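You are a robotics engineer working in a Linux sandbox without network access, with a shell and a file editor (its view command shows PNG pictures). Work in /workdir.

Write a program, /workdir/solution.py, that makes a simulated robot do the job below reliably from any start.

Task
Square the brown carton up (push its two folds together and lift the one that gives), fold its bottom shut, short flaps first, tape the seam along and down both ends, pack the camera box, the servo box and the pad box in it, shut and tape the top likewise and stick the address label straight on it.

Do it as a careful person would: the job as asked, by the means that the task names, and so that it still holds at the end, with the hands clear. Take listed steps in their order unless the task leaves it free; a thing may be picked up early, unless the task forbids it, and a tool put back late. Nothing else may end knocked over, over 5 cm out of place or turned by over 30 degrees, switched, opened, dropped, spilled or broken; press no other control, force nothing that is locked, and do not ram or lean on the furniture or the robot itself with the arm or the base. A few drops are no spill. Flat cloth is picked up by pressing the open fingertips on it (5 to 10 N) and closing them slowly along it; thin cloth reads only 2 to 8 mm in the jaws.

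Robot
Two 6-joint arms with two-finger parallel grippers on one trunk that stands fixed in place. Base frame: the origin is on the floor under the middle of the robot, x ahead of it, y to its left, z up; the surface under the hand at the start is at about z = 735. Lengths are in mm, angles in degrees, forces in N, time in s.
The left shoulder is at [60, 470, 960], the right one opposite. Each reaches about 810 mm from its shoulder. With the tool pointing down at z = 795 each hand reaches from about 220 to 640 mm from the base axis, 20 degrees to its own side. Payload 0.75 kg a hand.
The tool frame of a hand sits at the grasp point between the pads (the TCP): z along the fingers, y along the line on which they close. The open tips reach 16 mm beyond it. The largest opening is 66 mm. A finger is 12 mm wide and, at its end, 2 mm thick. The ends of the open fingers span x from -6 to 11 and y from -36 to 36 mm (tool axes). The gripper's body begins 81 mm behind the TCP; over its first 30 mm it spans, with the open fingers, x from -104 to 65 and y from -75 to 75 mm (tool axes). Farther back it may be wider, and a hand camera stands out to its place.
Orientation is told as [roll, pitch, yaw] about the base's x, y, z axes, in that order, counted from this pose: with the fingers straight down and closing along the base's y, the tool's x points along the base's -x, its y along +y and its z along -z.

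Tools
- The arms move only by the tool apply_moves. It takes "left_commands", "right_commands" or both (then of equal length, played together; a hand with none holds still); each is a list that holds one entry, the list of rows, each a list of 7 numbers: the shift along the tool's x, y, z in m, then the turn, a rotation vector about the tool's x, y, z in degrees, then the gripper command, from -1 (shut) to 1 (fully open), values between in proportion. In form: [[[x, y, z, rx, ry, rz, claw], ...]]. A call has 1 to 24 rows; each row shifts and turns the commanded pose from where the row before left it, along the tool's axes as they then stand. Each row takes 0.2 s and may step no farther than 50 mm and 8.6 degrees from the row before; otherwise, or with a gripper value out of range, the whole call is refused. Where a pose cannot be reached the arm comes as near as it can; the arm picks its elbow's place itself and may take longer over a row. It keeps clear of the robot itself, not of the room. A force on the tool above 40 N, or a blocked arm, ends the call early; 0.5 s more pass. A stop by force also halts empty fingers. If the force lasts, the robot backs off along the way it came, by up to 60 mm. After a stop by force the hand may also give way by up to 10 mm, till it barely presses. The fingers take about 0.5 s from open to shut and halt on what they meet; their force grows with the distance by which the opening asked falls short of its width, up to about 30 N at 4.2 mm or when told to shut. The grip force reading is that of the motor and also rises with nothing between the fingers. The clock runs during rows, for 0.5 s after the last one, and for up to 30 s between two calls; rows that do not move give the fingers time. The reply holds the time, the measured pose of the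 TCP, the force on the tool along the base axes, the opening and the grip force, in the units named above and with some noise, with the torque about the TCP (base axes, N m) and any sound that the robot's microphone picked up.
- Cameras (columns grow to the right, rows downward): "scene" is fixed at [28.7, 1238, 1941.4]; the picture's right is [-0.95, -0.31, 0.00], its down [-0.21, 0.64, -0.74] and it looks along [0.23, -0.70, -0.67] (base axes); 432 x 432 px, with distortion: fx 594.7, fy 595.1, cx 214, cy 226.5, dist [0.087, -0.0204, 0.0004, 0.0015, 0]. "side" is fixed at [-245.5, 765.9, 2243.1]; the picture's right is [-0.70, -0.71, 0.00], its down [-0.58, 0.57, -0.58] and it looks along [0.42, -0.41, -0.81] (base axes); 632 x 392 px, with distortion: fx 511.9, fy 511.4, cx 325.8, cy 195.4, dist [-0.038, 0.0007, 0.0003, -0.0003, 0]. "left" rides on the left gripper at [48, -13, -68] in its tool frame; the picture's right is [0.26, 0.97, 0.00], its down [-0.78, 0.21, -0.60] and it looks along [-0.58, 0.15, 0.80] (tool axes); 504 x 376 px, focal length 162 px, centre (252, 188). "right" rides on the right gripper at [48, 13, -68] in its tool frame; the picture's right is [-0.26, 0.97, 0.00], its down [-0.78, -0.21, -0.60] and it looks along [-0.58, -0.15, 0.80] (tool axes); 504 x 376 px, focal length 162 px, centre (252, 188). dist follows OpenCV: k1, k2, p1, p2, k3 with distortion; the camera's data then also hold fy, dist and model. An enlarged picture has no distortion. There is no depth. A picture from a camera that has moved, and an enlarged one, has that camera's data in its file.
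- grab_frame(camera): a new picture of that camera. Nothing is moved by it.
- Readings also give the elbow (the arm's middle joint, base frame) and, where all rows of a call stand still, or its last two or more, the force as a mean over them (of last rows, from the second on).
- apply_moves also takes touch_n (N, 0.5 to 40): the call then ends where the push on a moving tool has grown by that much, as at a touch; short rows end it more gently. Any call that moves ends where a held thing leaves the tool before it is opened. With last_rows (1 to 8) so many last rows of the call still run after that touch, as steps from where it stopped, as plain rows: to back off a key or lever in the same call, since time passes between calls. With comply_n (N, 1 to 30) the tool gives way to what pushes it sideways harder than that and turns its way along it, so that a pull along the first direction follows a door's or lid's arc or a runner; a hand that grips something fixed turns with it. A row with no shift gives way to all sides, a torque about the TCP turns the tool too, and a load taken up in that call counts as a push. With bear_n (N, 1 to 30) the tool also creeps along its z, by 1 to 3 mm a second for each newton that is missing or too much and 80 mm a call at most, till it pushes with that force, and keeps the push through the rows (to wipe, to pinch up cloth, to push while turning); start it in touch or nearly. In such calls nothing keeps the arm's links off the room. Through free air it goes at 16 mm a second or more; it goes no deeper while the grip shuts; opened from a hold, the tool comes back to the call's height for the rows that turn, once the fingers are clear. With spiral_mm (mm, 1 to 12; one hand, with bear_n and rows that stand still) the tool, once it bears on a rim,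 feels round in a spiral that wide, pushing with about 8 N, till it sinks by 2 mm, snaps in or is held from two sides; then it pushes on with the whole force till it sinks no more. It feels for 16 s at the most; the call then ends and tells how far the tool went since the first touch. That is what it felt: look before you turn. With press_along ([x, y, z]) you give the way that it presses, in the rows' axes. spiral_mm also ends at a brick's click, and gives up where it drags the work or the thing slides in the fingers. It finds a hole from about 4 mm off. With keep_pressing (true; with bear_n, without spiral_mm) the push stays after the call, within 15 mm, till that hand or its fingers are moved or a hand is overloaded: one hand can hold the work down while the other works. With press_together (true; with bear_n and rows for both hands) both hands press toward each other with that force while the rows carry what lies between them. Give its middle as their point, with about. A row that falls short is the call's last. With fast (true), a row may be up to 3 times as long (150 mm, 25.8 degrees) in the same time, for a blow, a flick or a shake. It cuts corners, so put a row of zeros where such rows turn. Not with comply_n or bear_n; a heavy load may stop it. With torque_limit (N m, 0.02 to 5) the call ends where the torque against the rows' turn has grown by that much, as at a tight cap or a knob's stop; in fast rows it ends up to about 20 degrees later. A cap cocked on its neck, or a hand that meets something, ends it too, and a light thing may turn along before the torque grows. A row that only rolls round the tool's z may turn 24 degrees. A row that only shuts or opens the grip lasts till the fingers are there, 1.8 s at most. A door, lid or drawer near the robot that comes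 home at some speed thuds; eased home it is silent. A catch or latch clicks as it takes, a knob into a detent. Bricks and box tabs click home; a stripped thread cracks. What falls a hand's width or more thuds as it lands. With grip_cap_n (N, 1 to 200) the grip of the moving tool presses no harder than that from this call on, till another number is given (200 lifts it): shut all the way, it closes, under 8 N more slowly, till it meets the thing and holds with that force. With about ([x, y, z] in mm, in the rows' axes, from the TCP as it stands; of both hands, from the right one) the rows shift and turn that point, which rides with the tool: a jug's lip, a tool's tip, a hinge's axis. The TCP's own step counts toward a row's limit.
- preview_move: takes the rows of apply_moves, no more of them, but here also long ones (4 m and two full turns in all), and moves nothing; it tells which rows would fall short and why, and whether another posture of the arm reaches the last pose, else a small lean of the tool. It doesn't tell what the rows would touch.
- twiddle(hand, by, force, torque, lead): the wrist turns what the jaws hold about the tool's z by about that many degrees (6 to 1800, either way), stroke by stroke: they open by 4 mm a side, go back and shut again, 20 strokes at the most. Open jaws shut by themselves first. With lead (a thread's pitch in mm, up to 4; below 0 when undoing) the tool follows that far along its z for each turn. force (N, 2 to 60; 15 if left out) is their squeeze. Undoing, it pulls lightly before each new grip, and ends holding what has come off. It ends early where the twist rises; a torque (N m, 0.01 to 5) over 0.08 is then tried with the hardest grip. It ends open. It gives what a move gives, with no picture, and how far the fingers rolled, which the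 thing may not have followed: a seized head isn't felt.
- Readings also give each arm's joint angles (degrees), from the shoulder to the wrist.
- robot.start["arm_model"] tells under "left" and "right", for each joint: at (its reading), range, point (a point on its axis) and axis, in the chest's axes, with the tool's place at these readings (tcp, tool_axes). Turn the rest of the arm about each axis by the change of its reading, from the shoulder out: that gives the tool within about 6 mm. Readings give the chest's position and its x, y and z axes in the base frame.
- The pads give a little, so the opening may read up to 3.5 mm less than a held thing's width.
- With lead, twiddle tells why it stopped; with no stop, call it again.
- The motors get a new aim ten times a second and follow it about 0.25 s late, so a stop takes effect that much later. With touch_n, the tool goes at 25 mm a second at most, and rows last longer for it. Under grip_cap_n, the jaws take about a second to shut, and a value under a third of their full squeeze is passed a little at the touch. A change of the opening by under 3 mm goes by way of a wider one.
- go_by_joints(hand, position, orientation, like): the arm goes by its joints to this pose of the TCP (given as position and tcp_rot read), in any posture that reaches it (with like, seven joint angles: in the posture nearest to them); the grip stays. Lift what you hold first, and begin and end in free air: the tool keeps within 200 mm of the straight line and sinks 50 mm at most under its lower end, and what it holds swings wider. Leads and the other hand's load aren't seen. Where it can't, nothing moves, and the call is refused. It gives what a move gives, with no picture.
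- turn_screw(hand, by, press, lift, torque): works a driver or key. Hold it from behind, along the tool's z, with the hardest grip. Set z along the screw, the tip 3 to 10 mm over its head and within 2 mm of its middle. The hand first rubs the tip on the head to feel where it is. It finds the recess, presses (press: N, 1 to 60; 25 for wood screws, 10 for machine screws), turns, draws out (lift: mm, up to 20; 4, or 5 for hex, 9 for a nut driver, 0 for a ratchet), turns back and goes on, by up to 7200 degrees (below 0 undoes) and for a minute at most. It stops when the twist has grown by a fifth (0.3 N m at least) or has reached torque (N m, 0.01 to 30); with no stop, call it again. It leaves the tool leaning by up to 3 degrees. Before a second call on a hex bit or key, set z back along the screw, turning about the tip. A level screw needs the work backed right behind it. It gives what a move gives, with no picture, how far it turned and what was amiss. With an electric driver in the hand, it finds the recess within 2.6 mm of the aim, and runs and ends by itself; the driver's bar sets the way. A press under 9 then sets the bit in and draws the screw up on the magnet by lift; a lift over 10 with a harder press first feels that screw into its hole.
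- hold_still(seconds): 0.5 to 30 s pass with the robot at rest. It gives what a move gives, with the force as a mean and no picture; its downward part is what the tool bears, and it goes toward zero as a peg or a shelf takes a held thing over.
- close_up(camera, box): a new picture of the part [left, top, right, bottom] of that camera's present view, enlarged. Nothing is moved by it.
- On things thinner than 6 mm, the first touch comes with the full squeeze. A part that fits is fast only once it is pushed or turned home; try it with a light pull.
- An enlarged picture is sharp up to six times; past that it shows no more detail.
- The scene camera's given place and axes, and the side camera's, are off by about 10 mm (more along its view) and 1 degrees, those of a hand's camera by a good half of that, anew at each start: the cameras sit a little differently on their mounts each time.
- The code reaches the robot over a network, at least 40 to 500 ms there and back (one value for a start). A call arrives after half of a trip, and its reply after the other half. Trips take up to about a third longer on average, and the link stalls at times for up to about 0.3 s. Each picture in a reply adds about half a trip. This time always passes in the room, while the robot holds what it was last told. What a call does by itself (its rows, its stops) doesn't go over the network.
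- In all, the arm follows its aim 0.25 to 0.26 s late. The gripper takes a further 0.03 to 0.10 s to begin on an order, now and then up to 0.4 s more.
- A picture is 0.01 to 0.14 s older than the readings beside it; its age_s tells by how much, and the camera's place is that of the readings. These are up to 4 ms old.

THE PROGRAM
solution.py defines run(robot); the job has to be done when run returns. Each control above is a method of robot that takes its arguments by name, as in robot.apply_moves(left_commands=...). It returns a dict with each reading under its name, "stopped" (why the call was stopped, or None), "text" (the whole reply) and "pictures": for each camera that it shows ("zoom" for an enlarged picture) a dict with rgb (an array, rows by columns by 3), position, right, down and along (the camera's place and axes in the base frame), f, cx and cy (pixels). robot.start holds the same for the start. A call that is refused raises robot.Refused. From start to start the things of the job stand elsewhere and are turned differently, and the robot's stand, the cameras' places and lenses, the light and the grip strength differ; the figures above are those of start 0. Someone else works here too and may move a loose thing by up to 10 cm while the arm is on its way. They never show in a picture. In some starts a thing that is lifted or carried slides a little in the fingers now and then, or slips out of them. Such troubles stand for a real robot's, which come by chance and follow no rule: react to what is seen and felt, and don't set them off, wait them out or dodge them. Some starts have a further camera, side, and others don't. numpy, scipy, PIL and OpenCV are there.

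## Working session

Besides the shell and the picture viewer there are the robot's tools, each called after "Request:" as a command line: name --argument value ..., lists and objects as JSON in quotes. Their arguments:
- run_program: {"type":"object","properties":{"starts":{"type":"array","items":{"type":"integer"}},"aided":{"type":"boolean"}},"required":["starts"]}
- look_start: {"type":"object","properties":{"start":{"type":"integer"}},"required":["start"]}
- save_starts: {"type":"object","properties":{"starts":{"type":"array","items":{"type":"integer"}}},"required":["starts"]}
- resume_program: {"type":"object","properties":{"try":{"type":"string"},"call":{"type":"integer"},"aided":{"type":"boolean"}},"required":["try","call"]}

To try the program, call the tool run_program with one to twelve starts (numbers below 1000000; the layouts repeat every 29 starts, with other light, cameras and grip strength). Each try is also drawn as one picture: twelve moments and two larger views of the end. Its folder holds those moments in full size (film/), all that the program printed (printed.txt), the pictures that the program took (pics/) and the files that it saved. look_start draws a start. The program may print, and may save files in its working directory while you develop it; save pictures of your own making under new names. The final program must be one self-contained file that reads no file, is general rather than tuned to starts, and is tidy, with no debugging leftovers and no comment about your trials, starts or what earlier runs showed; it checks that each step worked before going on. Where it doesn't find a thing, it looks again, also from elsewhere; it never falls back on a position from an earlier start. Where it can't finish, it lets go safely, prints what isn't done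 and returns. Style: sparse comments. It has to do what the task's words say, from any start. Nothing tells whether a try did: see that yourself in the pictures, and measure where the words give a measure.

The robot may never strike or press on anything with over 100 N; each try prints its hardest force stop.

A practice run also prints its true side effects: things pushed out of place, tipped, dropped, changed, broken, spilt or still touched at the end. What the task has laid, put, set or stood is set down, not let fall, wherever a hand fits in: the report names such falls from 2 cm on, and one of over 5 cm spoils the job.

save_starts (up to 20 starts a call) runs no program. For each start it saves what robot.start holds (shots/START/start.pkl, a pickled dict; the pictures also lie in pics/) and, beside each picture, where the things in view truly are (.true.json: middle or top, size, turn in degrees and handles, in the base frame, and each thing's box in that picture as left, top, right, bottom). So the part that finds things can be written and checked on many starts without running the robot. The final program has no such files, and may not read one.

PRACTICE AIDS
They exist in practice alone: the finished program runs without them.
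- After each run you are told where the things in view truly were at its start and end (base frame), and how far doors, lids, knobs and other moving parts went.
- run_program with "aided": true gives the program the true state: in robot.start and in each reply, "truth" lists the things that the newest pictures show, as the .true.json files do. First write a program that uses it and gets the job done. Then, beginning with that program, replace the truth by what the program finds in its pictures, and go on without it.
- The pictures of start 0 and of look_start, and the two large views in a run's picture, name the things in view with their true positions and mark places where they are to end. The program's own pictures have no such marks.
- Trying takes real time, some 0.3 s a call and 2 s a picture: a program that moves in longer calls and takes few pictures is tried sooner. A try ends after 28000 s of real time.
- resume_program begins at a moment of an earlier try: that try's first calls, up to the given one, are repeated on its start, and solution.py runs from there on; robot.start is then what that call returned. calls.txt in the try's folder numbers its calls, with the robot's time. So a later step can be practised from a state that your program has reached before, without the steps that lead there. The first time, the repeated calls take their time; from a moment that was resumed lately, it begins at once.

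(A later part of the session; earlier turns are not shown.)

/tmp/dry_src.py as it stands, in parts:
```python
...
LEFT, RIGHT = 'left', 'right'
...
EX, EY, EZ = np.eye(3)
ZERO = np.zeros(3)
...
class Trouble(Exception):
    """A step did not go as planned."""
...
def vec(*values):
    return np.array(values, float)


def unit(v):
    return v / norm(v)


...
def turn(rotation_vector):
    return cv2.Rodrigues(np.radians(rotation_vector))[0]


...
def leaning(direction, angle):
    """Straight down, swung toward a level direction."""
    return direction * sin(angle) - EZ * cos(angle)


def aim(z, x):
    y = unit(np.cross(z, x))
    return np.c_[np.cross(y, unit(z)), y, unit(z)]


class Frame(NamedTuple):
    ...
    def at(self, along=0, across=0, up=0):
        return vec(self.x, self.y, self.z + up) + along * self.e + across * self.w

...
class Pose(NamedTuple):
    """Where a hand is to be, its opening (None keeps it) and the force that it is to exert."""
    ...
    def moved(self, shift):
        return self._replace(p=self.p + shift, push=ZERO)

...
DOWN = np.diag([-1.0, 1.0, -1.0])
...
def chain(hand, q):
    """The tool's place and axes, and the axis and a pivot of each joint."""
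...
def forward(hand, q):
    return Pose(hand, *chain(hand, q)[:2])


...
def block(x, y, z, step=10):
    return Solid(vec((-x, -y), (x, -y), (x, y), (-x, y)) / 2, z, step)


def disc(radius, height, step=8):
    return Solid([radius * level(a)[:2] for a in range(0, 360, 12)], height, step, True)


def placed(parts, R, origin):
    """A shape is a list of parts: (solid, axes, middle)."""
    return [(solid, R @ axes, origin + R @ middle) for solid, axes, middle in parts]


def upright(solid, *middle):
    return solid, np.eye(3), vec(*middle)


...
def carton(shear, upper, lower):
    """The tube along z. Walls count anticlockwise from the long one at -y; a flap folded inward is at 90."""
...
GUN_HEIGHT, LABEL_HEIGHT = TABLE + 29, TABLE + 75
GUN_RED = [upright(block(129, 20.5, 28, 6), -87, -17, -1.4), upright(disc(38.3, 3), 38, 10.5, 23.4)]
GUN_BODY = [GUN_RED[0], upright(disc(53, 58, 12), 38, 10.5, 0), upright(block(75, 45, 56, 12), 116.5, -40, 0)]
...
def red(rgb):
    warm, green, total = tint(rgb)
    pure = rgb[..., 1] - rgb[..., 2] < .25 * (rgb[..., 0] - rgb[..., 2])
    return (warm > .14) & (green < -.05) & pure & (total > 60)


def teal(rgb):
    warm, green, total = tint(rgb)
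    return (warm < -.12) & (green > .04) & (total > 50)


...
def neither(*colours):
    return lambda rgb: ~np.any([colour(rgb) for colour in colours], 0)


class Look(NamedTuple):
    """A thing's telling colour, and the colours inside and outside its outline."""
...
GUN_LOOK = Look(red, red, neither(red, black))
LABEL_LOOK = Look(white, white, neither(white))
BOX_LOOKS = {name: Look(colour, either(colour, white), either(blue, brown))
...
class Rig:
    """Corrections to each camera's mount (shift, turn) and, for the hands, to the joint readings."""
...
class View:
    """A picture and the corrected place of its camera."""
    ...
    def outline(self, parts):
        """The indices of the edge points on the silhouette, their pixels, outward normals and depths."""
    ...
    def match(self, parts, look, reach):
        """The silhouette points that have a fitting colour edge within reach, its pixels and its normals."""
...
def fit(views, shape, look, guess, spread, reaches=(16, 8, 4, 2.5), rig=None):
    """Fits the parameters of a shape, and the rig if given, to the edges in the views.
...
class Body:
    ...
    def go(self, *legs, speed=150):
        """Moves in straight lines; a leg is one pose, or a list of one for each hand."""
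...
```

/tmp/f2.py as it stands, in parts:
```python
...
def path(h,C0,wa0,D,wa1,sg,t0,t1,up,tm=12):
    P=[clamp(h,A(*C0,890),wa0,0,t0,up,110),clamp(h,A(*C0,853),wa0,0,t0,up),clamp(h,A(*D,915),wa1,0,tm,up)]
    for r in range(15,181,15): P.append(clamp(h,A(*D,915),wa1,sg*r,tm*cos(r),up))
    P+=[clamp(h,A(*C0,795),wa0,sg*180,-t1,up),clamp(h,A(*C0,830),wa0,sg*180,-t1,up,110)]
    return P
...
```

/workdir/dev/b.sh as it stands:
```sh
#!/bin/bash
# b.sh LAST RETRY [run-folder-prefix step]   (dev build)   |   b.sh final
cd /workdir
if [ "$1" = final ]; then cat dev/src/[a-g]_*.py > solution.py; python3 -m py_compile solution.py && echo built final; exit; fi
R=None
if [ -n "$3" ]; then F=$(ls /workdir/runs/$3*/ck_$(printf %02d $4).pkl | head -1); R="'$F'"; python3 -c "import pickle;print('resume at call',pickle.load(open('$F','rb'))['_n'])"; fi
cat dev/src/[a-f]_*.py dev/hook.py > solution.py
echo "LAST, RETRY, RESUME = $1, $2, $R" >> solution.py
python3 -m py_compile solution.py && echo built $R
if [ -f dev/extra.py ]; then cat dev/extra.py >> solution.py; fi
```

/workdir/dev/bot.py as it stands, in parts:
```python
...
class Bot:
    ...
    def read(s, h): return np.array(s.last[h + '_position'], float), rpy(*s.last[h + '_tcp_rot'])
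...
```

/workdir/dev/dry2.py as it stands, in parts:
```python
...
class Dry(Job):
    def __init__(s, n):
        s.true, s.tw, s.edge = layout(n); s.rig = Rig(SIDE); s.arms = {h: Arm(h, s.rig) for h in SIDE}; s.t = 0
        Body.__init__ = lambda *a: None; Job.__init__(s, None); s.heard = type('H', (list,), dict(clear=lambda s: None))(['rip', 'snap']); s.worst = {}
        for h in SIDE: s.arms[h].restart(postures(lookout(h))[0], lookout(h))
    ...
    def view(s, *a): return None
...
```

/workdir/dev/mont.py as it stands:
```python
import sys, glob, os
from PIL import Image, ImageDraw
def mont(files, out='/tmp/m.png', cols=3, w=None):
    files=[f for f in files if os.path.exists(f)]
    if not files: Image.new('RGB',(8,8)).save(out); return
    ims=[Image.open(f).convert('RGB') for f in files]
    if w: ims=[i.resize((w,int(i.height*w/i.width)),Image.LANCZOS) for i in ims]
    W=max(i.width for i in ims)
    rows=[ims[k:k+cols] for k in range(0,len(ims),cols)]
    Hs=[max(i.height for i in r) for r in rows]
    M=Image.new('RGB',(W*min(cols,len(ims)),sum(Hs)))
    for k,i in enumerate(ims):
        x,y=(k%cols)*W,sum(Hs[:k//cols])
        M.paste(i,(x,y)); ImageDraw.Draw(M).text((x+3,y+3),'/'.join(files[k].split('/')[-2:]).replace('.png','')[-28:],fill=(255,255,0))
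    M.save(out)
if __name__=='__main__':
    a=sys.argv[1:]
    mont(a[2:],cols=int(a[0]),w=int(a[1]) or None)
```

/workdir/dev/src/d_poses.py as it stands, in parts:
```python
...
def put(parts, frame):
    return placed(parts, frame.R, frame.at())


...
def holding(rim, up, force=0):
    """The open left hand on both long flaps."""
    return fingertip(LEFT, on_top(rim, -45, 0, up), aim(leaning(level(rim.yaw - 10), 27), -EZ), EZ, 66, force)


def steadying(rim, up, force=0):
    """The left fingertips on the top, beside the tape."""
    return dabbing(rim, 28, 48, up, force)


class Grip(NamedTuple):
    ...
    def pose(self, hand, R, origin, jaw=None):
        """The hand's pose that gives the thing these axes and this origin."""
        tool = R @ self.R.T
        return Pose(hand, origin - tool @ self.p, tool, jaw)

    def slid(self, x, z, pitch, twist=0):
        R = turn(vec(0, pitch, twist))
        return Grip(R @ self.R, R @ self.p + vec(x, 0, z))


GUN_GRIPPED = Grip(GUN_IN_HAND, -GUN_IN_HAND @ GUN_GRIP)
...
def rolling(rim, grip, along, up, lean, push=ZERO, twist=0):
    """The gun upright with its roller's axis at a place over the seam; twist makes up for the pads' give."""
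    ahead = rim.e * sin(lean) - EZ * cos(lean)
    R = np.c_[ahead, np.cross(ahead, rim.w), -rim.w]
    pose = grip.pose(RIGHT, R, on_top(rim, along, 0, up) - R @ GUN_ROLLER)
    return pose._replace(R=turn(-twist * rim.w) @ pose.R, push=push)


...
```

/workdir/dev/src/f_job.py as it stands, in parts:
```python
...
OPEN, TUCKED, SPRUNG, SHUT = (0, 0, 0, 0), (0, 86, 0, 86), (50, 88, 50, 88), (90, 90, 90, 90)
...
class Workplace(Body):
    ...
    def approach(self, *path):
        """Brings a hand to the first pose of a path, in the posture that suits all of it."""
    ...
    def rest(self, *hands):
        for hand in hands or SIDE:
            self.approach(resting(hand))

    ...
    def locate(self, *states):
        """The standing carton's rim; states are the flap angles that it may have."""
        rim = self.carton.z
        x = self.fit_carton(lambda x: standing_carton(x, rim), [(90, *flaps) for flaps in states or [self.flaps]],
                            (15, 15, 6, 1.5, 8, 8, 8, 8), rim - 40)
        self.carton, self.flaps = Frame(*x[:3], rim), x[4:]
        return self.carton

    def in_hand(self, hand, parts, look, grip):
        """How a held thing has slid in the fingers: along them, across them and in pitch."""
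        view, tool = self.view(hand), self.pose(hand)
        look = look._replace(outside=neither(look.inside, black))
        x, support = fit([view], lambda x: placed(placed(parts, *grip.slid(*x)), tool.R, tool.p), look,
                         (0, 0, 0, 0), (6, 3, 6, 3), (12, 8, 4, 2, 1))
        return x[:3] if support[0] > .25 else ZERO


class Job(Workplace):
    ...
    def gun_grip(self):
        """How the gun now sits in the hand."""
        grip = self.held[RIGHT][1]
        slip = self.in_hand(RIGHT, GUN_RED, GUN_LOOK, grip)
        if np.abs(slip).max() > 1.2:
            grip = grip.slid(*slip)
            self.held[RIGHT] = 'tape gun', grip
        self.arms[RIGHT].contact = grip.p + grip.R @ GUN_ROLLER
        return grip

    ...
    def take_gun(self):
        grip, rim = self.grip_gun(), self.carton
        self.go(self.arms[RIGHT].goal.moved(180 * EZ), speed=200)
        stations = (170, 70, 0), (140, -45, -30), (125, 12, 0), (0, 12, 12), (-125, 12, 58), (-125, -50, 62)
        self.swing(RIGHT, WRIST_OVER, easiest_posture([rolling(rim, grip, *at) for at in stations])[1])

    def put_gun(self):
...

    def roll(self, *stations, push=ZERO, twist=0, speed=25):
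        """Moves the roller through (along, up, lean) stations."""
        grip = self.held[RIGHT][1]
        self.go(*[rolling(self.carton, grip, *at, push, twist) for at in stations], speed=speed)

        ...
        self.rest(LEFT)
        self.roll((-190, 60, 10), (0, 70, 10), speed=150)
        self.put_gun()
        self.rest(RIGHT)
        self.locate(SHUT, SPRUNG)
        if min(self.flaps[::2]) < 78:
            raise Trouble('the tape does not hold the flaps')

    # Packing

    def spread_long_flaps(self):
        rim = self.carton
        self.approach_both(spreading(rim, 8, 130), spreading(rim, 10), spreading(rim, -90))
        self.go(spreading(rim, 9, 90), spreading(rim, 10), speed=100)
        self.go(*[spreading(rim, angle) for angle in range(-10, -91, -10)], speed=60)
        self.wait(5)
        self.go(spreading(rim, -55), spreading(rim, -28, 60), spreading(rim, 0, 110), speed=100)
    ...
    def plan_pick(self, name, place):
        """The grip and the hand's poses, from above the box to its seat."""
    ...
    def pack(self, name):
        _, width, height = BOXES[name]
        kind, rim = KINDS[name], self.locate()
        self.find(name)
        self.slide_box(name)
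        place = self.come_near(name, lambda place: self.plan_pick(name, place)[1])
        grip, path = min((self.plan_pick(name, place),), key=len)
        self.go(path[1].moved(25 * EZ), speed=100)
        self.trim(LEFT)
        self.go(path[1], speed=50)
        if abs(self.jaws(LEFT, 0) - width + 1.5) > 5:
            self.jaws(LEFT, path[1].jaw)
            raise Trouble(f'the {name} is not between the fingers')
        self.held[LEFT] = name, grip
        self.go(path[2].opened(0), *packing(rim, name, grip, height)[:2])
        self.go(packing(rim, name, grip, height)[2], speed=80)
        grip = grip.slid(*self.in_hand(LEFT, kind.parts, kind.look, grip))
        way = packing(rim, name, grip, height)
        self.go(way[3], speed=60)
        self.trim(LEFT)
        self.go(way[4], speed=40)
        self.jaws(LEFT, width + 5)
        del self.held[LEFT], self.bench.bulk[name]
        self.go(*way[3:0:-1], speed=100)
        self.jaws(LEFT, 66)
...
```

View /tmp/m.png

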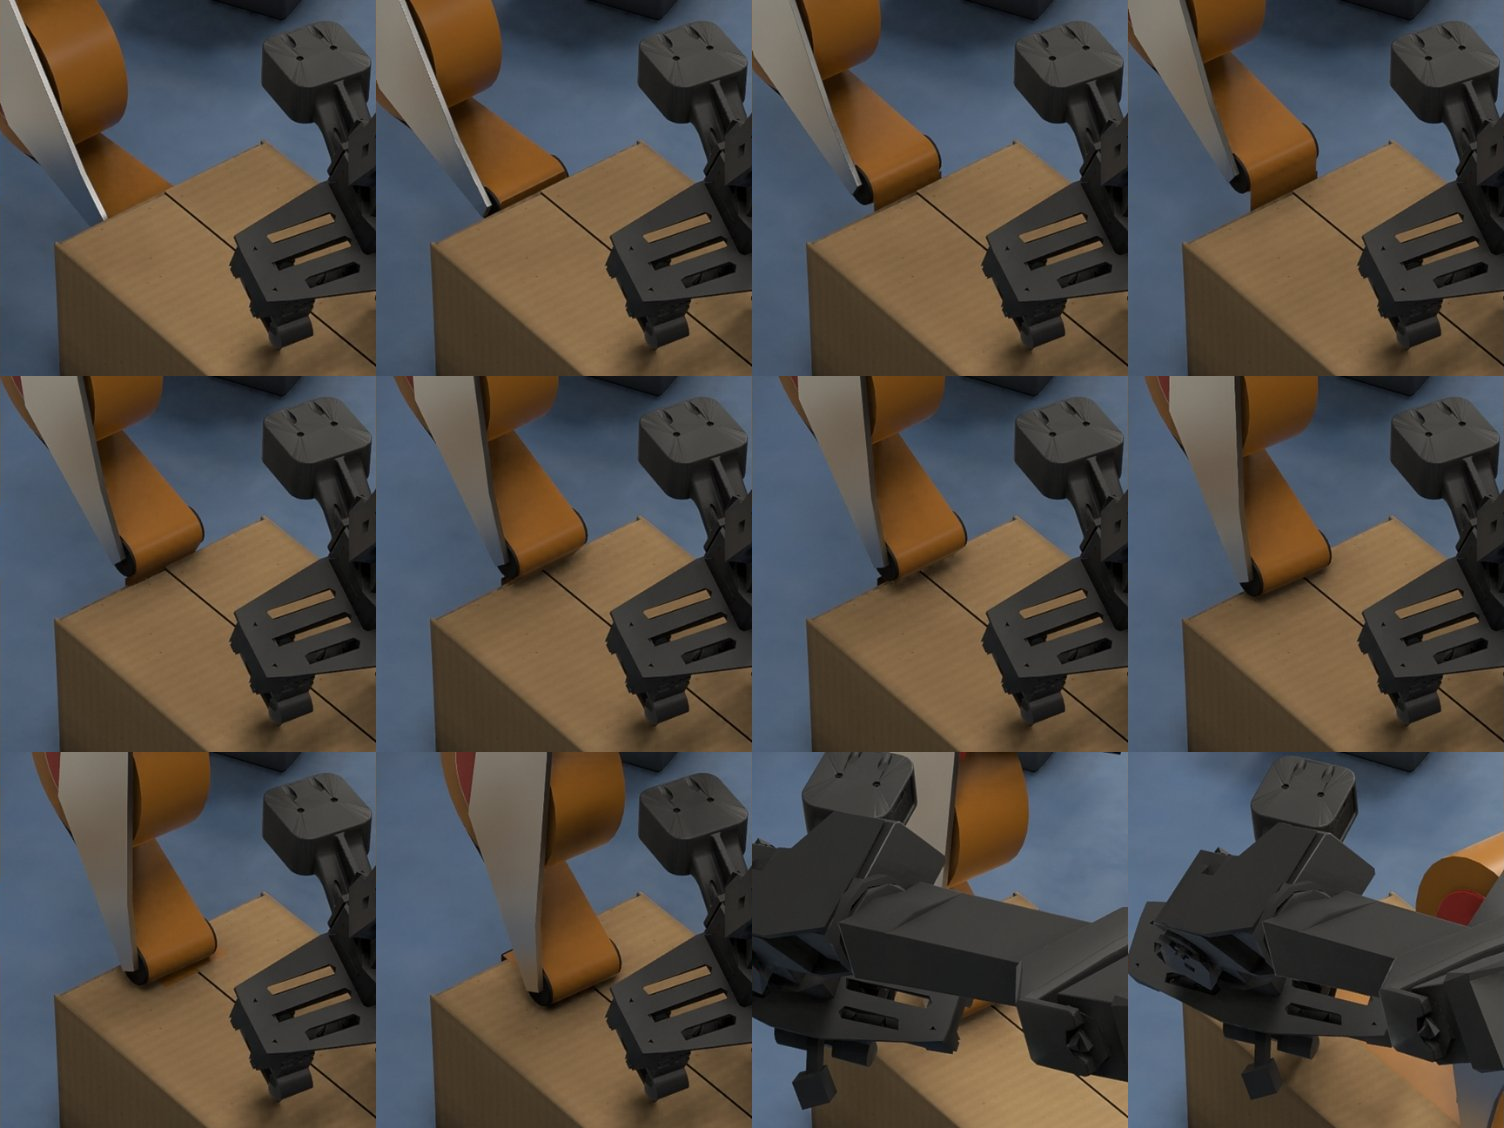

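```bash
cd /workdir; dev/L 078 0 999 a | grep -B1 in_hand | grep fit;  dev/L 076 0 999 a | grep -B1 in_hand | grep fit; python3 dev/mont.py 3 480 runs/078*/v0492* runs/078*/v0498* runs/078*/v0508* runs/078*/v0521* runs/078*/v0525* runs/079*/v0548*
```

```text
     fit [ 1.5 -2.1 -1.8  0.3] [77]
     fit [6.2 0.1 4.7 2.7] [53]
     fit [-2.3 -0.  -2.8  2.5] [61]
     fit [1.3 0.  0.6 5.5] [59]
     fit [  3.1  -0.8 -24.4   0.1] [84]
     fit [ 2.  -1.2 -1.   0.9] [78]
     fit [ 2.6  0.2 -1.1 -0.8] [46]
     fit [ 0.  -0.4  2.8  2.6] [61]
     fit [2.3 0.7 0.  5.4] [65]
     fit [-0.8 -1.5 -4.8  1.3] [81]
     fit [ 0.2  1.9  0.  -0.3] [94]
     fit [-0.5  2.3 -0.8  0.3] [85]
     fit [-1.8  2.6  0.1  0.1] [85]
```

View /tmp/m.png

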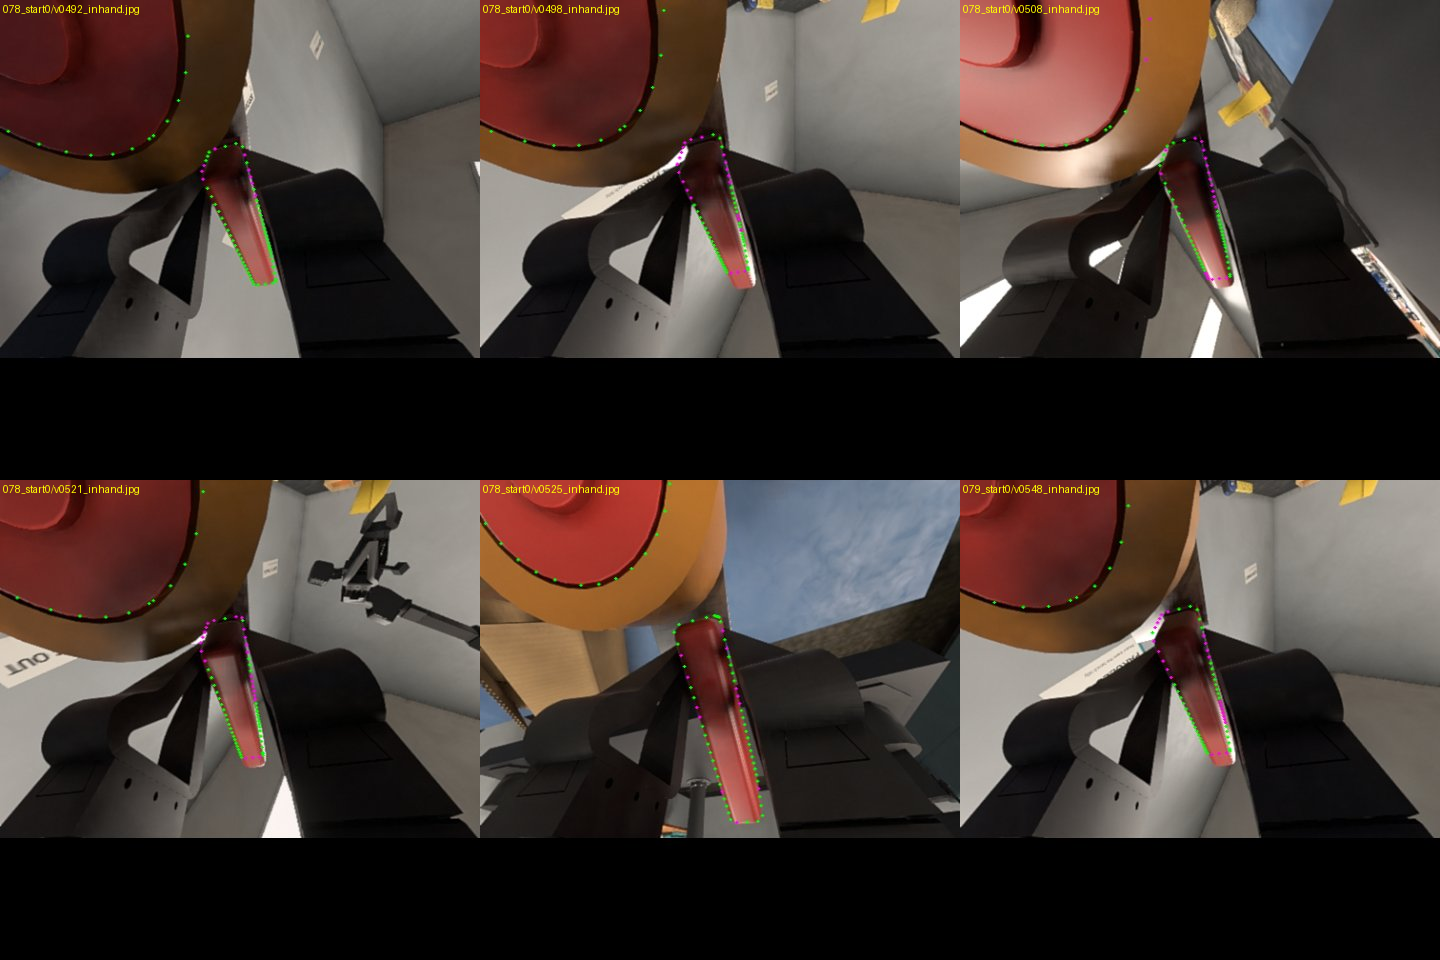

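```bash
cd /workdir; cat runs/078_start0/pics/548_right.json; echo; cat > dev/inh.py <<'E'
import glob, json, pickle, sys
from PIL import Image
exec(''.join(open(f).read() for f in sorted(glob.glob('/workdir/dev/src/[a-e]_*.py'))))
np.set_printoptions(precision=1, suppress=True, linewidth=200)
def load(run, f):
    ck = pickle.load(open(sorted(glob.glob(f'/workdir/runs/{run}*/ck_*.pkl') or glob.glob('/workdir/runs/078*/ck_*.pkl'))[0], 'rb')); rig = Rig([]); rig.slots, rig.spread, rig.values = ck['_rig']
    d = json.load(open(f[:-4] + '.json')); q = vec(0, 0, 90, 0, 40, 0); p, R = chain(RIGHT, q)[:2]
    st = pickle.load(open('/workdir/shots/%s/start.pkl' % f.split('_start')[1].split('/')[0], 'rb')); P = st['pictures']['right']
    R0 = Rotation.from_euler('xyz', st['right_tcp_rot'], degrees=True).as_matrix() @ DOWN; M = R @ R0.T
    pic = dict(P, rgb=np.array(Image.open(f))[..., :3], position=p + M @ (vec(*P['position']) - st['right_position']), **{k: M @ P[k] for k in ('right', 'down', 'along')})
    v = View(rig, RIGHT, pic, q); return v, forward(RIGHT, q + rig[RIGHT][6:])
def held(f):
    im = np.array(Image.open(f))[..., :3].astype('f4'); return red(im[:120, :140]).mean() > .35
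def rosy(rgb):
    r, g, b = np.moveaxis(rgb, -1, 0)
    return (r - g > .12 * r + 5) & (g - b < .3 * (r - b))
if __name__ == '__main__':
  ims = []
  for run in sys.argv[1:]:
    for f in sorted(glob.glob(f'/workdir/runs/{run}*/pics/*_right.png')):
        if not held(f): continue
        v, tool = load(run, f); out = []
        for look in (Look(red, red, neither(red, black)), Look(rosy, rosy, neither(rosy, black)), Look(rosy, rosy, neither(rosy))):
            shape = lambda x: placed(placed(GUN_RED, *GUN_GRIPPED.slid(*x)), tool.R, tool.p)
            x, s = fit([v], shape, look, (0, 0, 0, 0), (6, 3, 6, 3), (12, 8, 4, 2, 1)); out.append('%-26s %2d' % (x, s[0] * 100))
        print(run, f[-13:-10], *out)
        im = v.rgb.astype('u1').copy(); i, uv, n, z = v.outline(shape(x)); ok = v.match(shape(x), look, 2)[0]
        for j, p in zip(i, uv): cv2.circle(im, tuple((p * 16).astype(int).tolist()), 16, (0, 255, 0) if j in ok else (255, 0, 255), -1, cv2.LINE_AA, 4)
        ims.append(im[:, :340])
  ims = ims[:12] + [0 * ims[0]] * (12 - len(ims)); Image.fromarray(np.vstack([np.hstack(ims[i:i + 4]) for i in (0, 4, 8)])).save('/tmp/m.png')
E
python3 dev/inh.py 076 078 079
```

```text
{"position": [529.6, -183.5, 889.8], "right": [-0.6327, 0.4421, 0.6359], "down": [0.1178, -0.7566, 0.6432], "along": [0.7654, 0.4818, 0.4265], "f": 161.6, "cx": 252.0, "cy": 188.0, "age_s": 0.029}
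076 298 [ 0.9 -0.8 -1.3  0.5]      78 [-0.7 -1.  -0.9  0.7]      87 [-1.3 -2.1 -3.8 -0.9]      82
076 304 [ 6.  -0.2  4.9  2.3]      45 [3.4 0.2 3.6 1.9]          50 [ 1.9 -1.2 -1.6 -0.8]      79
076 315 [ 3.1 -0.8  1.   2.6]      59 [ 1.8 -1.2 -1.3  0.8]      66 [ 1.9 -1.2 -1.3  0.7]      75
076 329 [ 4.3 -0.4 -1.6  4.4]      60 [ 2.3 -0.7 -1.9  4.4]      76 [ 2.3 -0.5 -2.   4.2]      81
076 334 [ 5.2 -1.9 -3.8  1.3]      81 [ 4.  -1.4 -3.7  0.5]      64 [ 4.2 -3.5 -2.6  0.8]      77
078 548 [ 0.7 -1.3 -1.9 -0. ]      79 [-1.  -1.4 -1.9 -0.3]      85 [-1.4 -2.6 -4.1 -1.3]      81
078 554 [ 6.8 -2.1  3.8  2.9]      52 [ 1.8 -0.8 -3.8 -0.8]      73 [ 2.4 -2.5 -3.6 -0.7]      76
078 565 [ 3.7 -2.1 -0.1  2.8]      54 [ 2.1 -2.3 -2.7  0.7]      69 [ 2.2 -1.9 -2.9  0.2]      69
078 578 [ 5.3 -1.6  0.7  5.6]      61 [ 1.9 -1.4 -2.9  4.1]      76 [ 1.9 -1.5 -2.8  4. ]      87
078 582 [  8.9  -0.9 -17.2   0.5]  70 [  8.7  -1.5 -22.5   0.1]  75 [  8.7  -1.6 -22.6   0.1]  94
079 556 [ 7.4 -0.9 -3.   0.7]      77 [ 5.4  0.3 -3.2  0.2]      80 [ 5.5  0.1 -3.5 -0.1]      77
079 605 [11.6 -0.9  1.1  1.7]      47 [ 9.1 -0.1  0.3  1.5]      51 [ 9.3 -4.  -2.8 -0.4]      73
```

View /tmp/m.png

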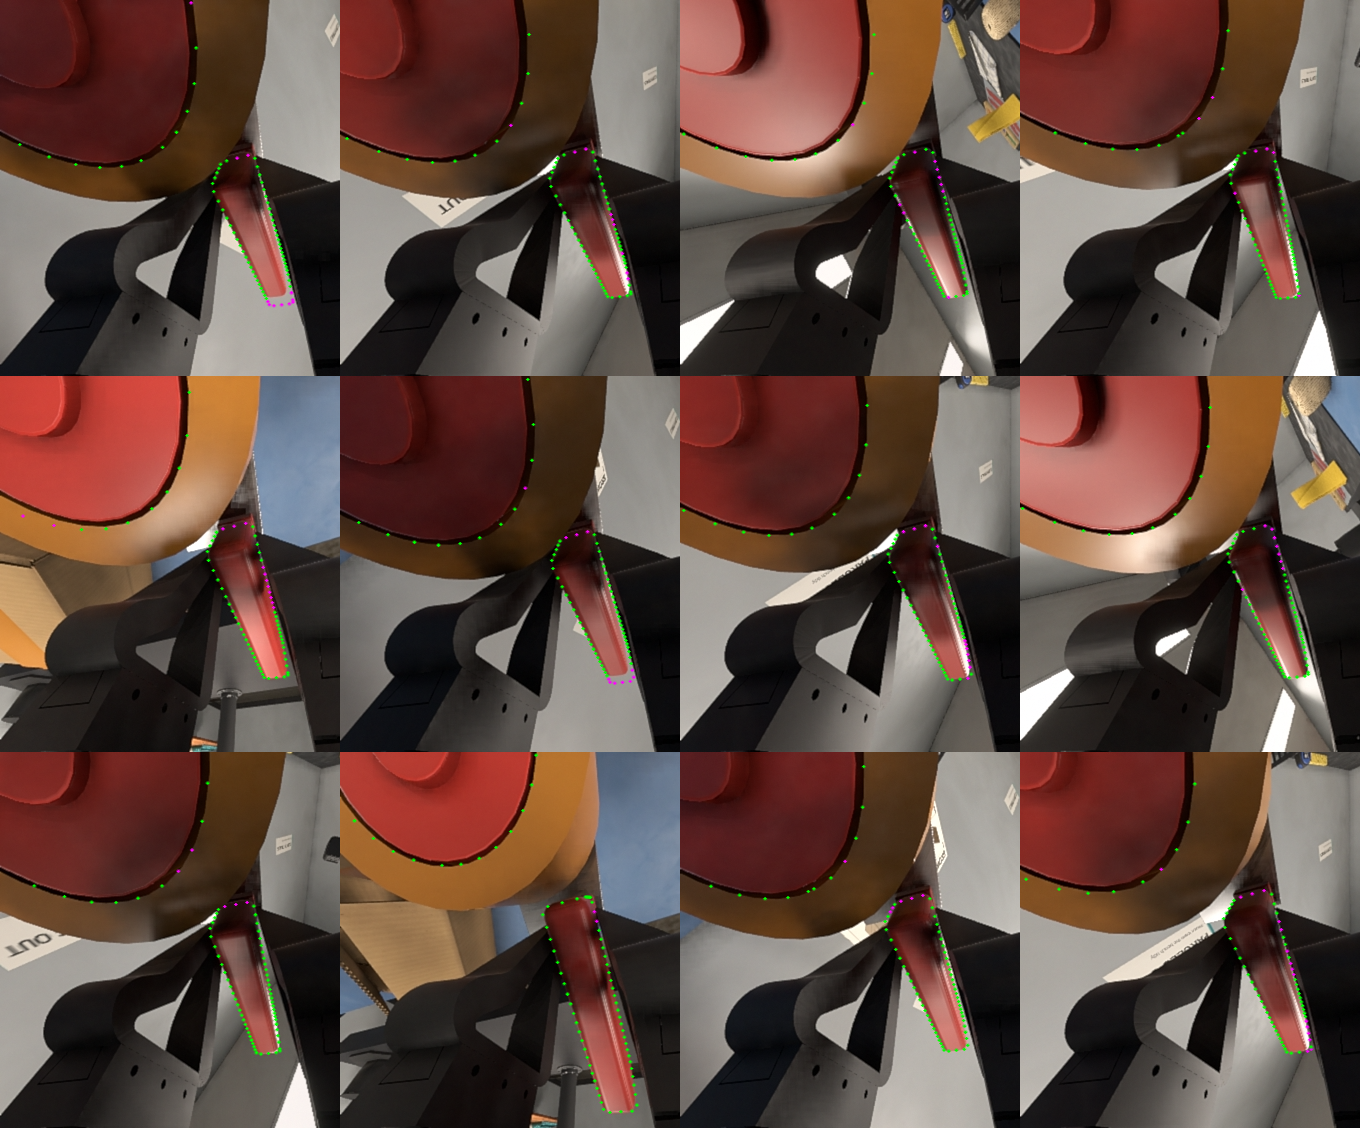

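```bash
cd /workdir; python3 - <<'E'
s=open('dev/inh.py').read()
s=s.replace("for look in (Look(red, red, neither(red, black)), Look(rosy, rosy, neither(rosy, black)), Look(rosy, rosy, neither(rosy))):",
"""look = Look(rosy, rosy, neither(rosy))
        for parts in ([upright(block(129, 20.5, 28, 20), -87, -17, -1.4), upright(block(4, 20.6, 28.1, 3), -149.6, -17, -1.4), upright(disc(38.3, 3, 4), 38, 10.5, 23.4)],
                      [upright(block(129, 19.5, 27, 20), -87, -17, -1.4), upright(block(4, 19.6, 27.1, 3), -149.6, -17, -1.4), upright(disc(37.3, 3, 4), 38, 10.5, 23.4)],
                      [upright(block(129, 19.5, 27, 14), -87, -17, -1.4), upright(block(4, 19.6, 27.1, 3), -149.6, -17, -1.4), upright(disc(38.3, 3, 4), 38, 10.5, 23.4)]):""")
s=s.replace("placed(GUN_RED,","placed(parts,")
open('dev/inh.py','w').write(s)
E
python3 dev/inh.py 076 078 079
```

```text
076 298 [-1.2 -0.  -1.4  0.1]      77 [-1.7 -0.4 -1.4 -0.6]      68 [-1.3 -0.2 -1.6  0.3]      89
076 304 [ 1.6 -0.1 -2.1 -1.2]      68 [ 0.2 -0.8 -1.6  0.5]      78 [ 1.3 -0.3 -2.2 -0.8]      66
076 315 [ 1.5 -0.1 -2.   0.1]      79 [ 0.6 -1.  -1.7  0.6]      90 [ 1.4 -0.4 -2.2  0.2]      89
076 329 [ 2.5 -1.8 -1.4  5.5]      84 [ 1.4 -1.5 -1.6  5.1]      88 [ 2.6 -2.3 -1.4  5.5]      84
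076 334 [ 3.3  0.6 -4.7  0. ]      90 [ 2.4  0.  -4.5  0.1]      88 [ 3.3  0.4 -4.9 -0.1]      85
078 548 [-1.  -0.9 -2.2 -1. ]      84 [-1.7 -1.7 -1.9 -0.9]      74 [-1.  -1.  -2.4 -1.2]      74
078 554 [ 1.9 -0.9 -4.  -1. ]      70 [ 1.  -1.9 -3.5 -0.1]      65 [ 1.9 -1.6 -4.  -0.6]      72
078 565 [ 1.9 -1.4 -3.3  0.1]      77 [ 1.1 -2.2 -3.   0.3]      79 [ 1.8 -1.5 -3.5 -0. ]      77
078 578 [ 2.2 -2.  -2.7  4. ]      82 [ 1.3 -2.9 -2.4  4.6]      85 [ 2.1 -2.4 -2.8  4.3]      81
078 582 [  8.9   0.3 -19.5   0.3]  68 [-1.2 -2.9  4.6  1.7]      42 [  9.1   0.2 -18.2   0.4]  67
079 556 [ 5.7 -0.1 -3.4  0. ]      81 [ 4.8 -1.  -3.1  0.4]      86 [ 5.6 -0.4 -3.6  0.1]      86
079 605 [ 8.7 -0.2 -4.6 -1.5]      73 [ 7.6 -1.1 -4.  -0.5]      62 [ 8.8 -1.5 -4.1 -0.7]      69
```

View /tmp/m.png

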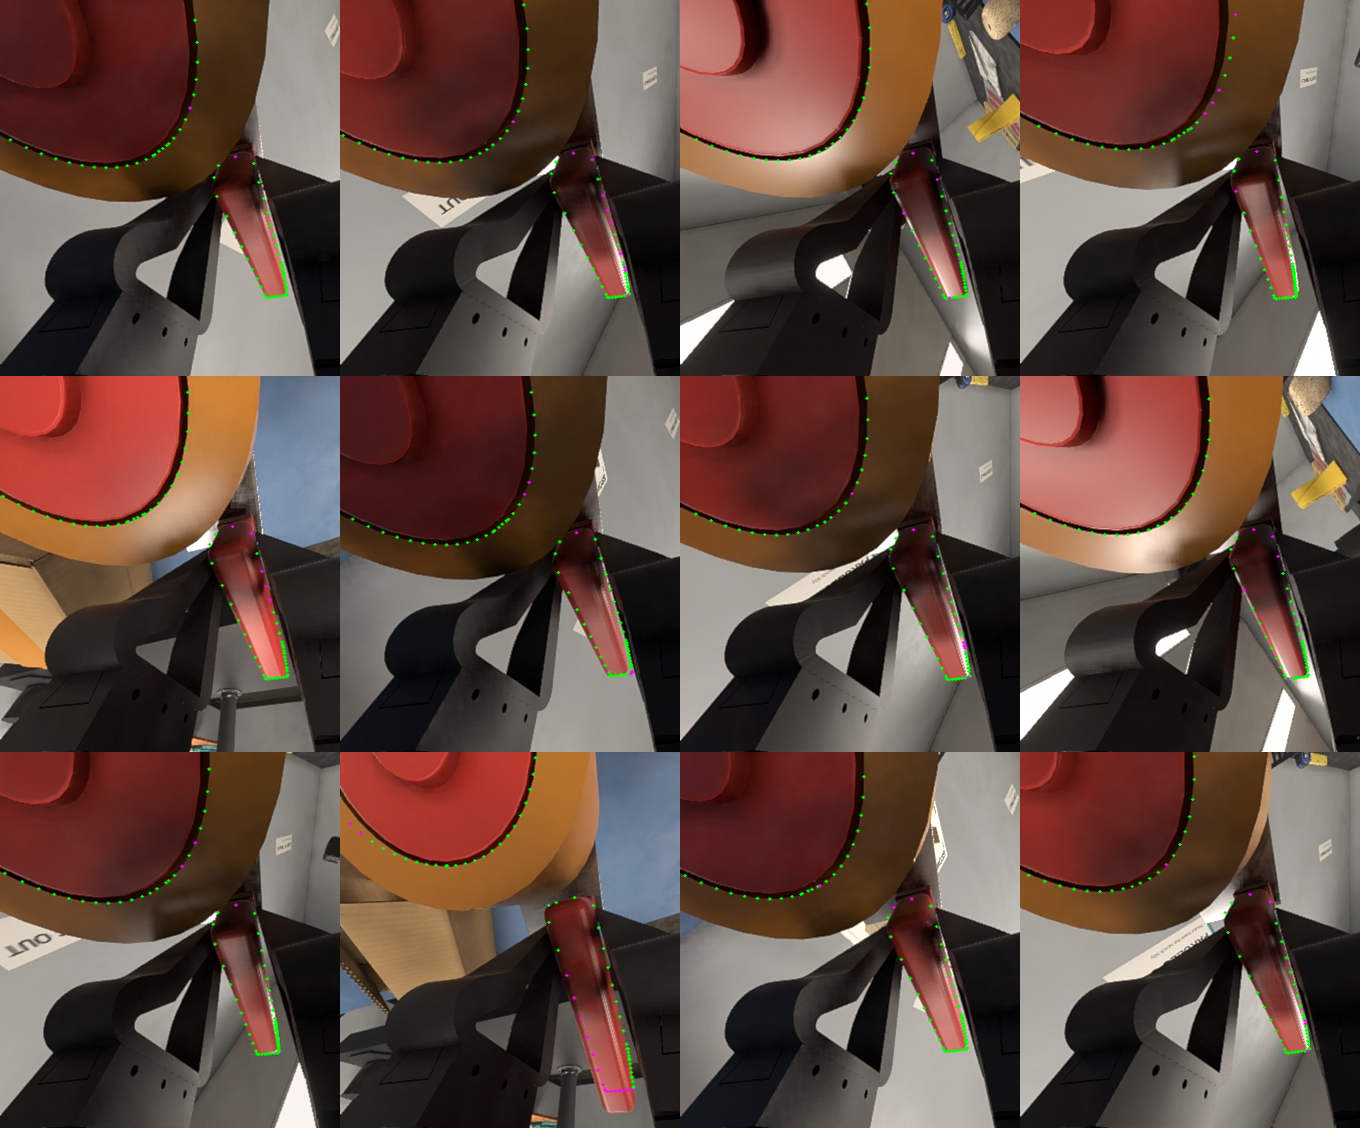

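```bash
cd /workdir; cat > /tmp/p.py <<'E'
import sys; sys.path.insert(0,'dev'); from sub import sub
sub('b', "GUN_RED = [upright(block(129, 20.5, 28, 6), -87, -17, -1.4), upright(disc(38.3, 3), 38, 10.5, 23.4)]",
"""GUN_RED = [upright(block(129, 20.5, 28, 14), -87, -17, -1.4), upright(block(4, 20.6, 28.1, 3), -149.6, -17, -1.4),
           upright(disc(38.3, 3, 4), 38, 10.5, 23.4)]""")
sub('b', "def teal(rgb):", '''def rosy(rgb):
    """Red, even in glare."""
    r, g, b = np.moveaxis(rgb, -1, 0)
    return (r - g > .12 * r + 5) & (g - b < .3 * (r - b))


def teal(rgb):''')
sub('b', "LABEL_LOOK =", "HELD_GUN_LOOK = Look(rosy, rosy, neither(rosy))\nLABEL_LOOK =")
sub('f', '''        look = look._replace(outside=neither(look.inside, black))
        x, support = fit([view], lambda x: placed(placed(parts, *grip.slid(*x)), tool.R, tool.p), look,
                         (0, 0, 0, 0), (6, 3, 6, 3), (12, 8, 4, 2, 1))
        return x[:3] if support[0] > .25 else ZERO
''', '''        fits = [fit([view], lambda x: placed(placed(parts, *grip.slid(*x)), tool.R, tool.p), look,
                    (0, 0, pitch, 0), (6, 3, 6, 3), (12, 8, 4, 2, 1)) for pitch in (0, -12, 12, -24)]
        x, support = max(fits, key=lambda f: f[1][0] - .003 * abs(f[0][2]))
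        return x[:3] if support[0] > .35 else ZERO
''')
sub('f', "self.in_hand(RIGHT, GUN_RED, GUN_LOOK, grip)", "self.in_hand(RIGHT, GUN_RED, HELD_GUN_LOOK, grip)")
sub('f', "        grip = grip.slid(*self.in_hand(LEFT, kind.parts, kind.look, grip))", "        look = kind.look._replace(outside=neither(kind.look.inside, black))\n        grip = grip.slid(*self.in_hand(LEFT, kind.parts, look, grip))")
s=open('dev/src/f_job.py').read()
a=s.index("    def roll(self"); b=s.index("    # Packing")
s=s[:a]+'''    def roll(self, *stations, push=ZERO, twist=0, deeper=ZERO, speed=25):
        """Moves the roller through (along, up, lean) stations."""
        poses = [rolling(self.carton, self.held[RIGHT][1], *at, push, twist) for at in stations]
        self.go(*[pose._replace(p=pose.p + deeper) for pose in poses], speed=speed)

    def lay(self, *stations, push, twist=0, speed=25):
        """Rolls over a stretch, bearing down more each time, till the tape is heard to run."""
        for extra in 0, 3.5, 7:
            if extra:
                self.roll(stations[0], deeper=-3 * unit(push))
            self.heard.clear()
            self.roll(*stations, push=push, twist=twist, deeper=extra * unit(push), speed=speed)
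            if 'snap' in self.heard:
                raise Trouble('the tape has parted')
            if 'rip' in self.heard:
                return
        raise Trouble('the tape does not take')

    def tape_far_end(self):
        self.roll((160, 40, -5), (150, -42, -30), speed=150)
        self.gun_grip()
        self.roll((135, -42, -30), speed=50)
        self.roll((125, -42, -30))
        self.lay(*[(125, up, -30) for up in range(-42, -6, 7)], push=-5.5 * self.carton.e, twist=-5)
        self.roll((127, -7, -30))
        self.roll((127, 18, -20), (105, 18, 0), speed=40)

    def tape_seam(self):
        rim, push = self.carton, -8 * EZ
        self.gun_grip()
        self.roll((105, 12, 0))
        self.lay((105, 10, 0), (85, 10, 4), (65, 10, 8), push=push)
        self.go(holding(rim, 0), holding(rim, 40).moved(-15 * rim.e), speed=60)
        self.go(steadying(rim, 60).moved(70 * rim.w - 40 * rim.e))
        for stretch in ((65, 8), (20, 11)), ((20, 11), (-30, 14)), ((-30, 14), (-70, 19)):
            self.lay(*[(along, 10, lean) for along, lean in stretch], push=push, speed=40)
        self.go(steadying(rim, 30), steadying(rim, 0), steadying(rim, -3, 20), speed=80)
        self.lay((-70, 10, 19), (-105, 10, 25), push=push, speed=40)

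    def tape_near_end(self):
        """Rolls the tape down the near wall and draws it over the blade."""
        self.roll((-108, 14, 30), (-130, 14, 50), (-130, -16, 62), speed=40)
        self.gun_grip()
        self.roll((-125, -16, 62))
        self.lay(*[(-125, up, 62) for up in (-16, -22, -28, -34, -40, -43, -46)], push=5 * self.carton.e, twist=7)
        self.roll((-132, -46, 62), speed=40)
        for along in range(-150, -241, -15):
            self.roll((along, -45, 45), speed=60)
            if 'snap' in self.heard:
                break
        self.roll((along - 10, -35, 40), speed=60)

    def tape(self):
        rim = self.locate(self.flaps, SPRUNG, SHUT)
        self.take_gun()
        self.approach(holding(rim, 90), holding(rim, 0))
        self.go(holding(rim, 10), speed=60)
        self.go(holding(rim, -3, 25), speed=30)
        self.tape_far_end()
        self.tape_seam()
        self.tape_near_end()
        self.go(steadying(rim, 0), steadying(rim, 60).moved(60 * rim.w))
        self.rest(LEFT)
        self.roll((-190, 60, 10), (0, 70, 10), speed=150)
        self.put_gun()
        self.rest(RIGHT)
        self.locate(SHUT, SPRUNG)
        if min(self.flaps[::2]) < 78:
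            raise Trouble('the tape does not hold the flaps')

'''+s[b:]
open('dev/src/f_job.py','w').write(s)
sub('f', '''        grip, path = min((self.plan_pick(name, place),), key=len)''', '''        grip, path = self.plan_pick(name, place)''')
E
python3 /tmp/p.py; sed -i "s/s.heard = type('H', (list,), dict(clear=lambda s: None))(\['rip', 'snap'\])/s.heard = type('H', (list,), dict(clear=lambda s: None))(['rip'])/" dev/dry2.py; python3 dev/dry2.py 0
cat > dev/extra.py <<'E'
_t = Job.tape
def tp(self):
    _t(self); rim = self.carton
    for h, p in ((RIGHT, rim.at(230, -60, 90)), (LEFT, rim.at(-190, 90, 110))):
        self.approach(Pose(h, p, aim(leaning(unit((rim.at() - p) * (1, 1, 0)), 15), rim.at() - p) @ turn(180 * EZ)))
        Image.fromarray(self.view(h).rgb.astype('u1')).save('t_%s.png' % h); self.rest(h)
    for v in self.look(rim.at(), 170, ()): Image.fromarray(v.rgb.astype('u1')).save('t_%s.png' % v.camera)
Job.tape = tp
E
dev/b.sh 20 0 078 17
```

```text
## 0 edge 235 station (380, 0, -34) 588s | 2 carton->(370,180) camera->(595,410) servo->(536,304)
resume at call 471
built '/workdir/runs/078_start0/ck_17.pkl'
```

Request:
resume_program --try "078_start0" --call 471 --aided true

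```text
start 0: the program ran to its end; ended at 772 s after 19 calls; force stops 1, the hardest at 43 N; side effects: carton back top is still touched; carton front top is still touched; pk gun is still touched; pk gun does not stay where it was left; picture: runs/080_start0/film.png
truly, at the start (base frame, mm): brown carton middle [361.0, 96.0, 737.0], turned -94.0 degrees; camera box middle [613.0, 236.0, 752.0], turned 89.0 degrees; brown carton inside top [317.0, 99.0, 813.0], turned -94.0 degrees; servo box middle [523.0, 282.0, 755.0], turned -104.0 degrees; pad box middle [439.0, 391.0, 751.0], turned 6.0 degrees; address label middle [498.0, -450.0, 810.0], turned -100.0 degrees; ball of twine middle [435.0, 520.0, 770.0], turned -90.0 degrees; brown carton back bottom flap middle [261.0, -47.0, 746.0], turned to 0.0 degrees (shut 90.0, open 0.0); brown carton back wall middle [350.0, -54.0, 746.0], turned to 178.0 degrees (shut 90.0, open 0.0); brown carton left wall middle [364.0, 131.0, 743.0], turned to 2.0 degrees (shut 90.0, open 0.0); brown carton left top flap middle [449.0, 124.0, 743.0], turned to 0.0 degrees (shut 90.0, open 0.0); brown carton back top flap middle [438.0, -61.0, 746.0], turned to 0.0 degrees (shut 90.0, open 0.0); brown carton front bottom flap middle [273.0, 103.0, 737.0], turned to 0.0 degrees (shut 90.0, open 0.0); brown carton left bottom flap middle [279.0, 137.0, 743.0], turned to 0.0 degrees (shut 90.0, open 0.0); brown carton front top flap middle [450.0, 89.0, 737.0], turned to 0.0 degrees (shut 90.0, open 0.0); red tape gun middle [433.0, -275.0, 764.0], turned -5.0 degrees
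truly, at the end (base frame, mm): brown carton middle [337.0, -65.0, 787.0], turned 145.0 degrees; camera box middle [410.0, -10.0, 759.0], turned 56.0 degrees; address label middle [498.0, -450.0, 810.0], turned -100.0 degrees; brown carton right top flap middle [319.0, 42.0, 834.0], turned to 89.9 degrees (shut 90.0, open 0.0); brown carton back top flap middle [400.0, 32.0, 838.0], turned to 90.2 degrees (shut 90.0, open 0.0); red tape gun middle [560.0, -121.0, 1047.0], turned 73.0 degrees; brown carton front top flap middle [358.0, -33.0, 838.0], turned to 90.2 degrees (shut 90.0, open 0.0); brown carton right wall middle [287.0, 63.0, 787.0], turned to 88.7 degrees (shut 90.0, open 0.0); brown carton back wall middle [422.0, 63.0, 787.0], turned to 91.3 degrees (shut 90.0, open 0.0); brown carton left top flap middle [439.0, -43.0, 834.0], turned to 89.9 degrees (shut 90.0, open 0.0); brown carton front bottom flap middle [358.0, -33.0, 737.0], turned to 90.0 degrees (shut 90.0, open 0.0); brown carton left bottom flap middle [439.0, -43.0, 740.0], turned to 89.7 degrees (shut 90.0, open 0.0); leaflet middle [789.0, 70.0, 868.0], turned -97.0 degrees
truly, parts that move: brown carton back bottom flap turns from 90 (shut) to 0 (open) degrees: 0 at the start, 0 to 0 on the way, 0 at the end; brown carton back wall turns from 90 (shut) to 0 (open) degrees: 178 at the start, 91.3 to 178 on the way, 91.3 at the end; brown carton left wall turns from 90 (shut) to 0 (open) degrees: 2 at the start, 2 to 88.7 on the way, 88.7 at the end; brown carton left top flap turns from 90 (shut) to 0 (open) degrees: 0 at the start, 0 to 89.9 on the way, 89.9 at the end; brown carton back top flap turns from 90 (shut) to 0 (open) degrees: 0 at the start, 0 to 90.2 on the way, 90.2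 at the end; brown carton front bottom flap turns from 90 (shut) to 0 (open) degrees: 0 at the start, 0 to 90 on the way, 90 at the end; brown carton left bottom flap turns from 90 (shut) to 0 (open) degrees: 0 at the start, 0 to 89.7 on the way, 89.7 at the end; brown carton front top flap turns from 90 (shut) to 0 (open) degrees: 0 at the start, 0 to 90.2 on the way, 90.2 at the end
```

```bash
cd /workdir; rm dev/extra.py; dev/L 080 0 999 a | grep -v "^     fit" | grep -v " g  " | cut -c1-190
```

```text
## 080_start0/log.txt
===== 17 tape the top, call 471, 743s, cpu 1
   locate (381 4 -34.4) [50.5 87.  50.7 88.1] TRUE (380 -1 -35) z787 bT=49 fT=50 lB=90 lT=88 lW=89 rT=88
  . 476 747s a  r [ 330 -320 1040] e[ 0.5 -0.8 -1.2] r0.9 F[0 0 1] o40.1   
   find tape gun (437 -273 -5.4) TRUE [435.0, -275.0, 764.0] -6.0 tilt 0
  . 482 753s a  r [ 401 -286  794] e[-1.2 -0.6  2.6] r0.4 F[1 1 2] o40.1   
  . 483 754s a  r [ 401 -286  764] e[-1.9 -1.2 -1.4] r0.7 F[-2  0  2] o40.1   
  . 484 756s a  r [ 401 -286  764] e[-1.8 -0.7 -1.9] r0.7 F[-4 -2  4] o21.9   
  . 485 758s a  r [ 401 -286  944] e[-2.6 -1.3  1.2] r0.4 F[ 0  0 -7] o21.8   
  . 486 763s a  r [ 561 -211 1137] e[ 0.1 -0.3 -2.9] r0.6 F[-4 -3 -5] o21.8   
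  . 487 765s a  r [ 548 -111 1086] e[-0.8 -1.2 -3.2] r0.5 F[-5 -3 -4] o21.8   
  . 489 770s a  l [341  33 867] e[ 0.  -3.5  7.4] r1.0 F[-1  1  9] o66.0   
  . 490 772s a  l [341  33 854] e[ 0.3 -2.2  3.2] r0.8 F[-2  2  8] o65.0  STOP stopped in row 7 (left hand): the force on the tool passed its limit at 43 N (the readings are from after the s
   TROUBLE stopped in row 7 (left hand): the force on the tool passed its limit at 43 N (the readings are from after the stop); the commanded pose is now the measured one ['tp:1904', 'tape:1
===== FAILED tape the top
```

```bash
cd /workdir; python3 - <<'E'
import sys; sys.path.insert(0,'dev'); from sub import sub
sub('f', "holding(rim, -3, 25)", "holding(rim, -1, 19)")
sub('f', "steadying(rim, -3, 20)", "steadying(rim, -2, 15)")
E
cat > dev/extra.py <<'E'
_t = Job.tape
def tp(self):
    _t(self); rim = self.carton
    for h, p in ((RIGHT, rim.at(230, -60, 90)), (LEFT, rim.at(-190, 90, 110))):
        self.approach(Pose(h, p, aim(leaning(unit((rim.at() - p) * (1, 1, 0)), 15), rim.at() - p) @ turn(180 * EZ)))
        Image.fromarray(self.view(h).rgb.astype('u1')).save('t_%s.png' % h); self.rest(h)
    for v in self.look(rim.at(), 170, ()): Image.fromarray(v.rgb.astype('u1')).save('t_%s.png' % v.camera)
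Job.tape = tp
E
dev/b.sh 20 0 078 17
```

```text
resume at call 471
built '/workdir/runs/078_start0/ck_17.pkl'
```

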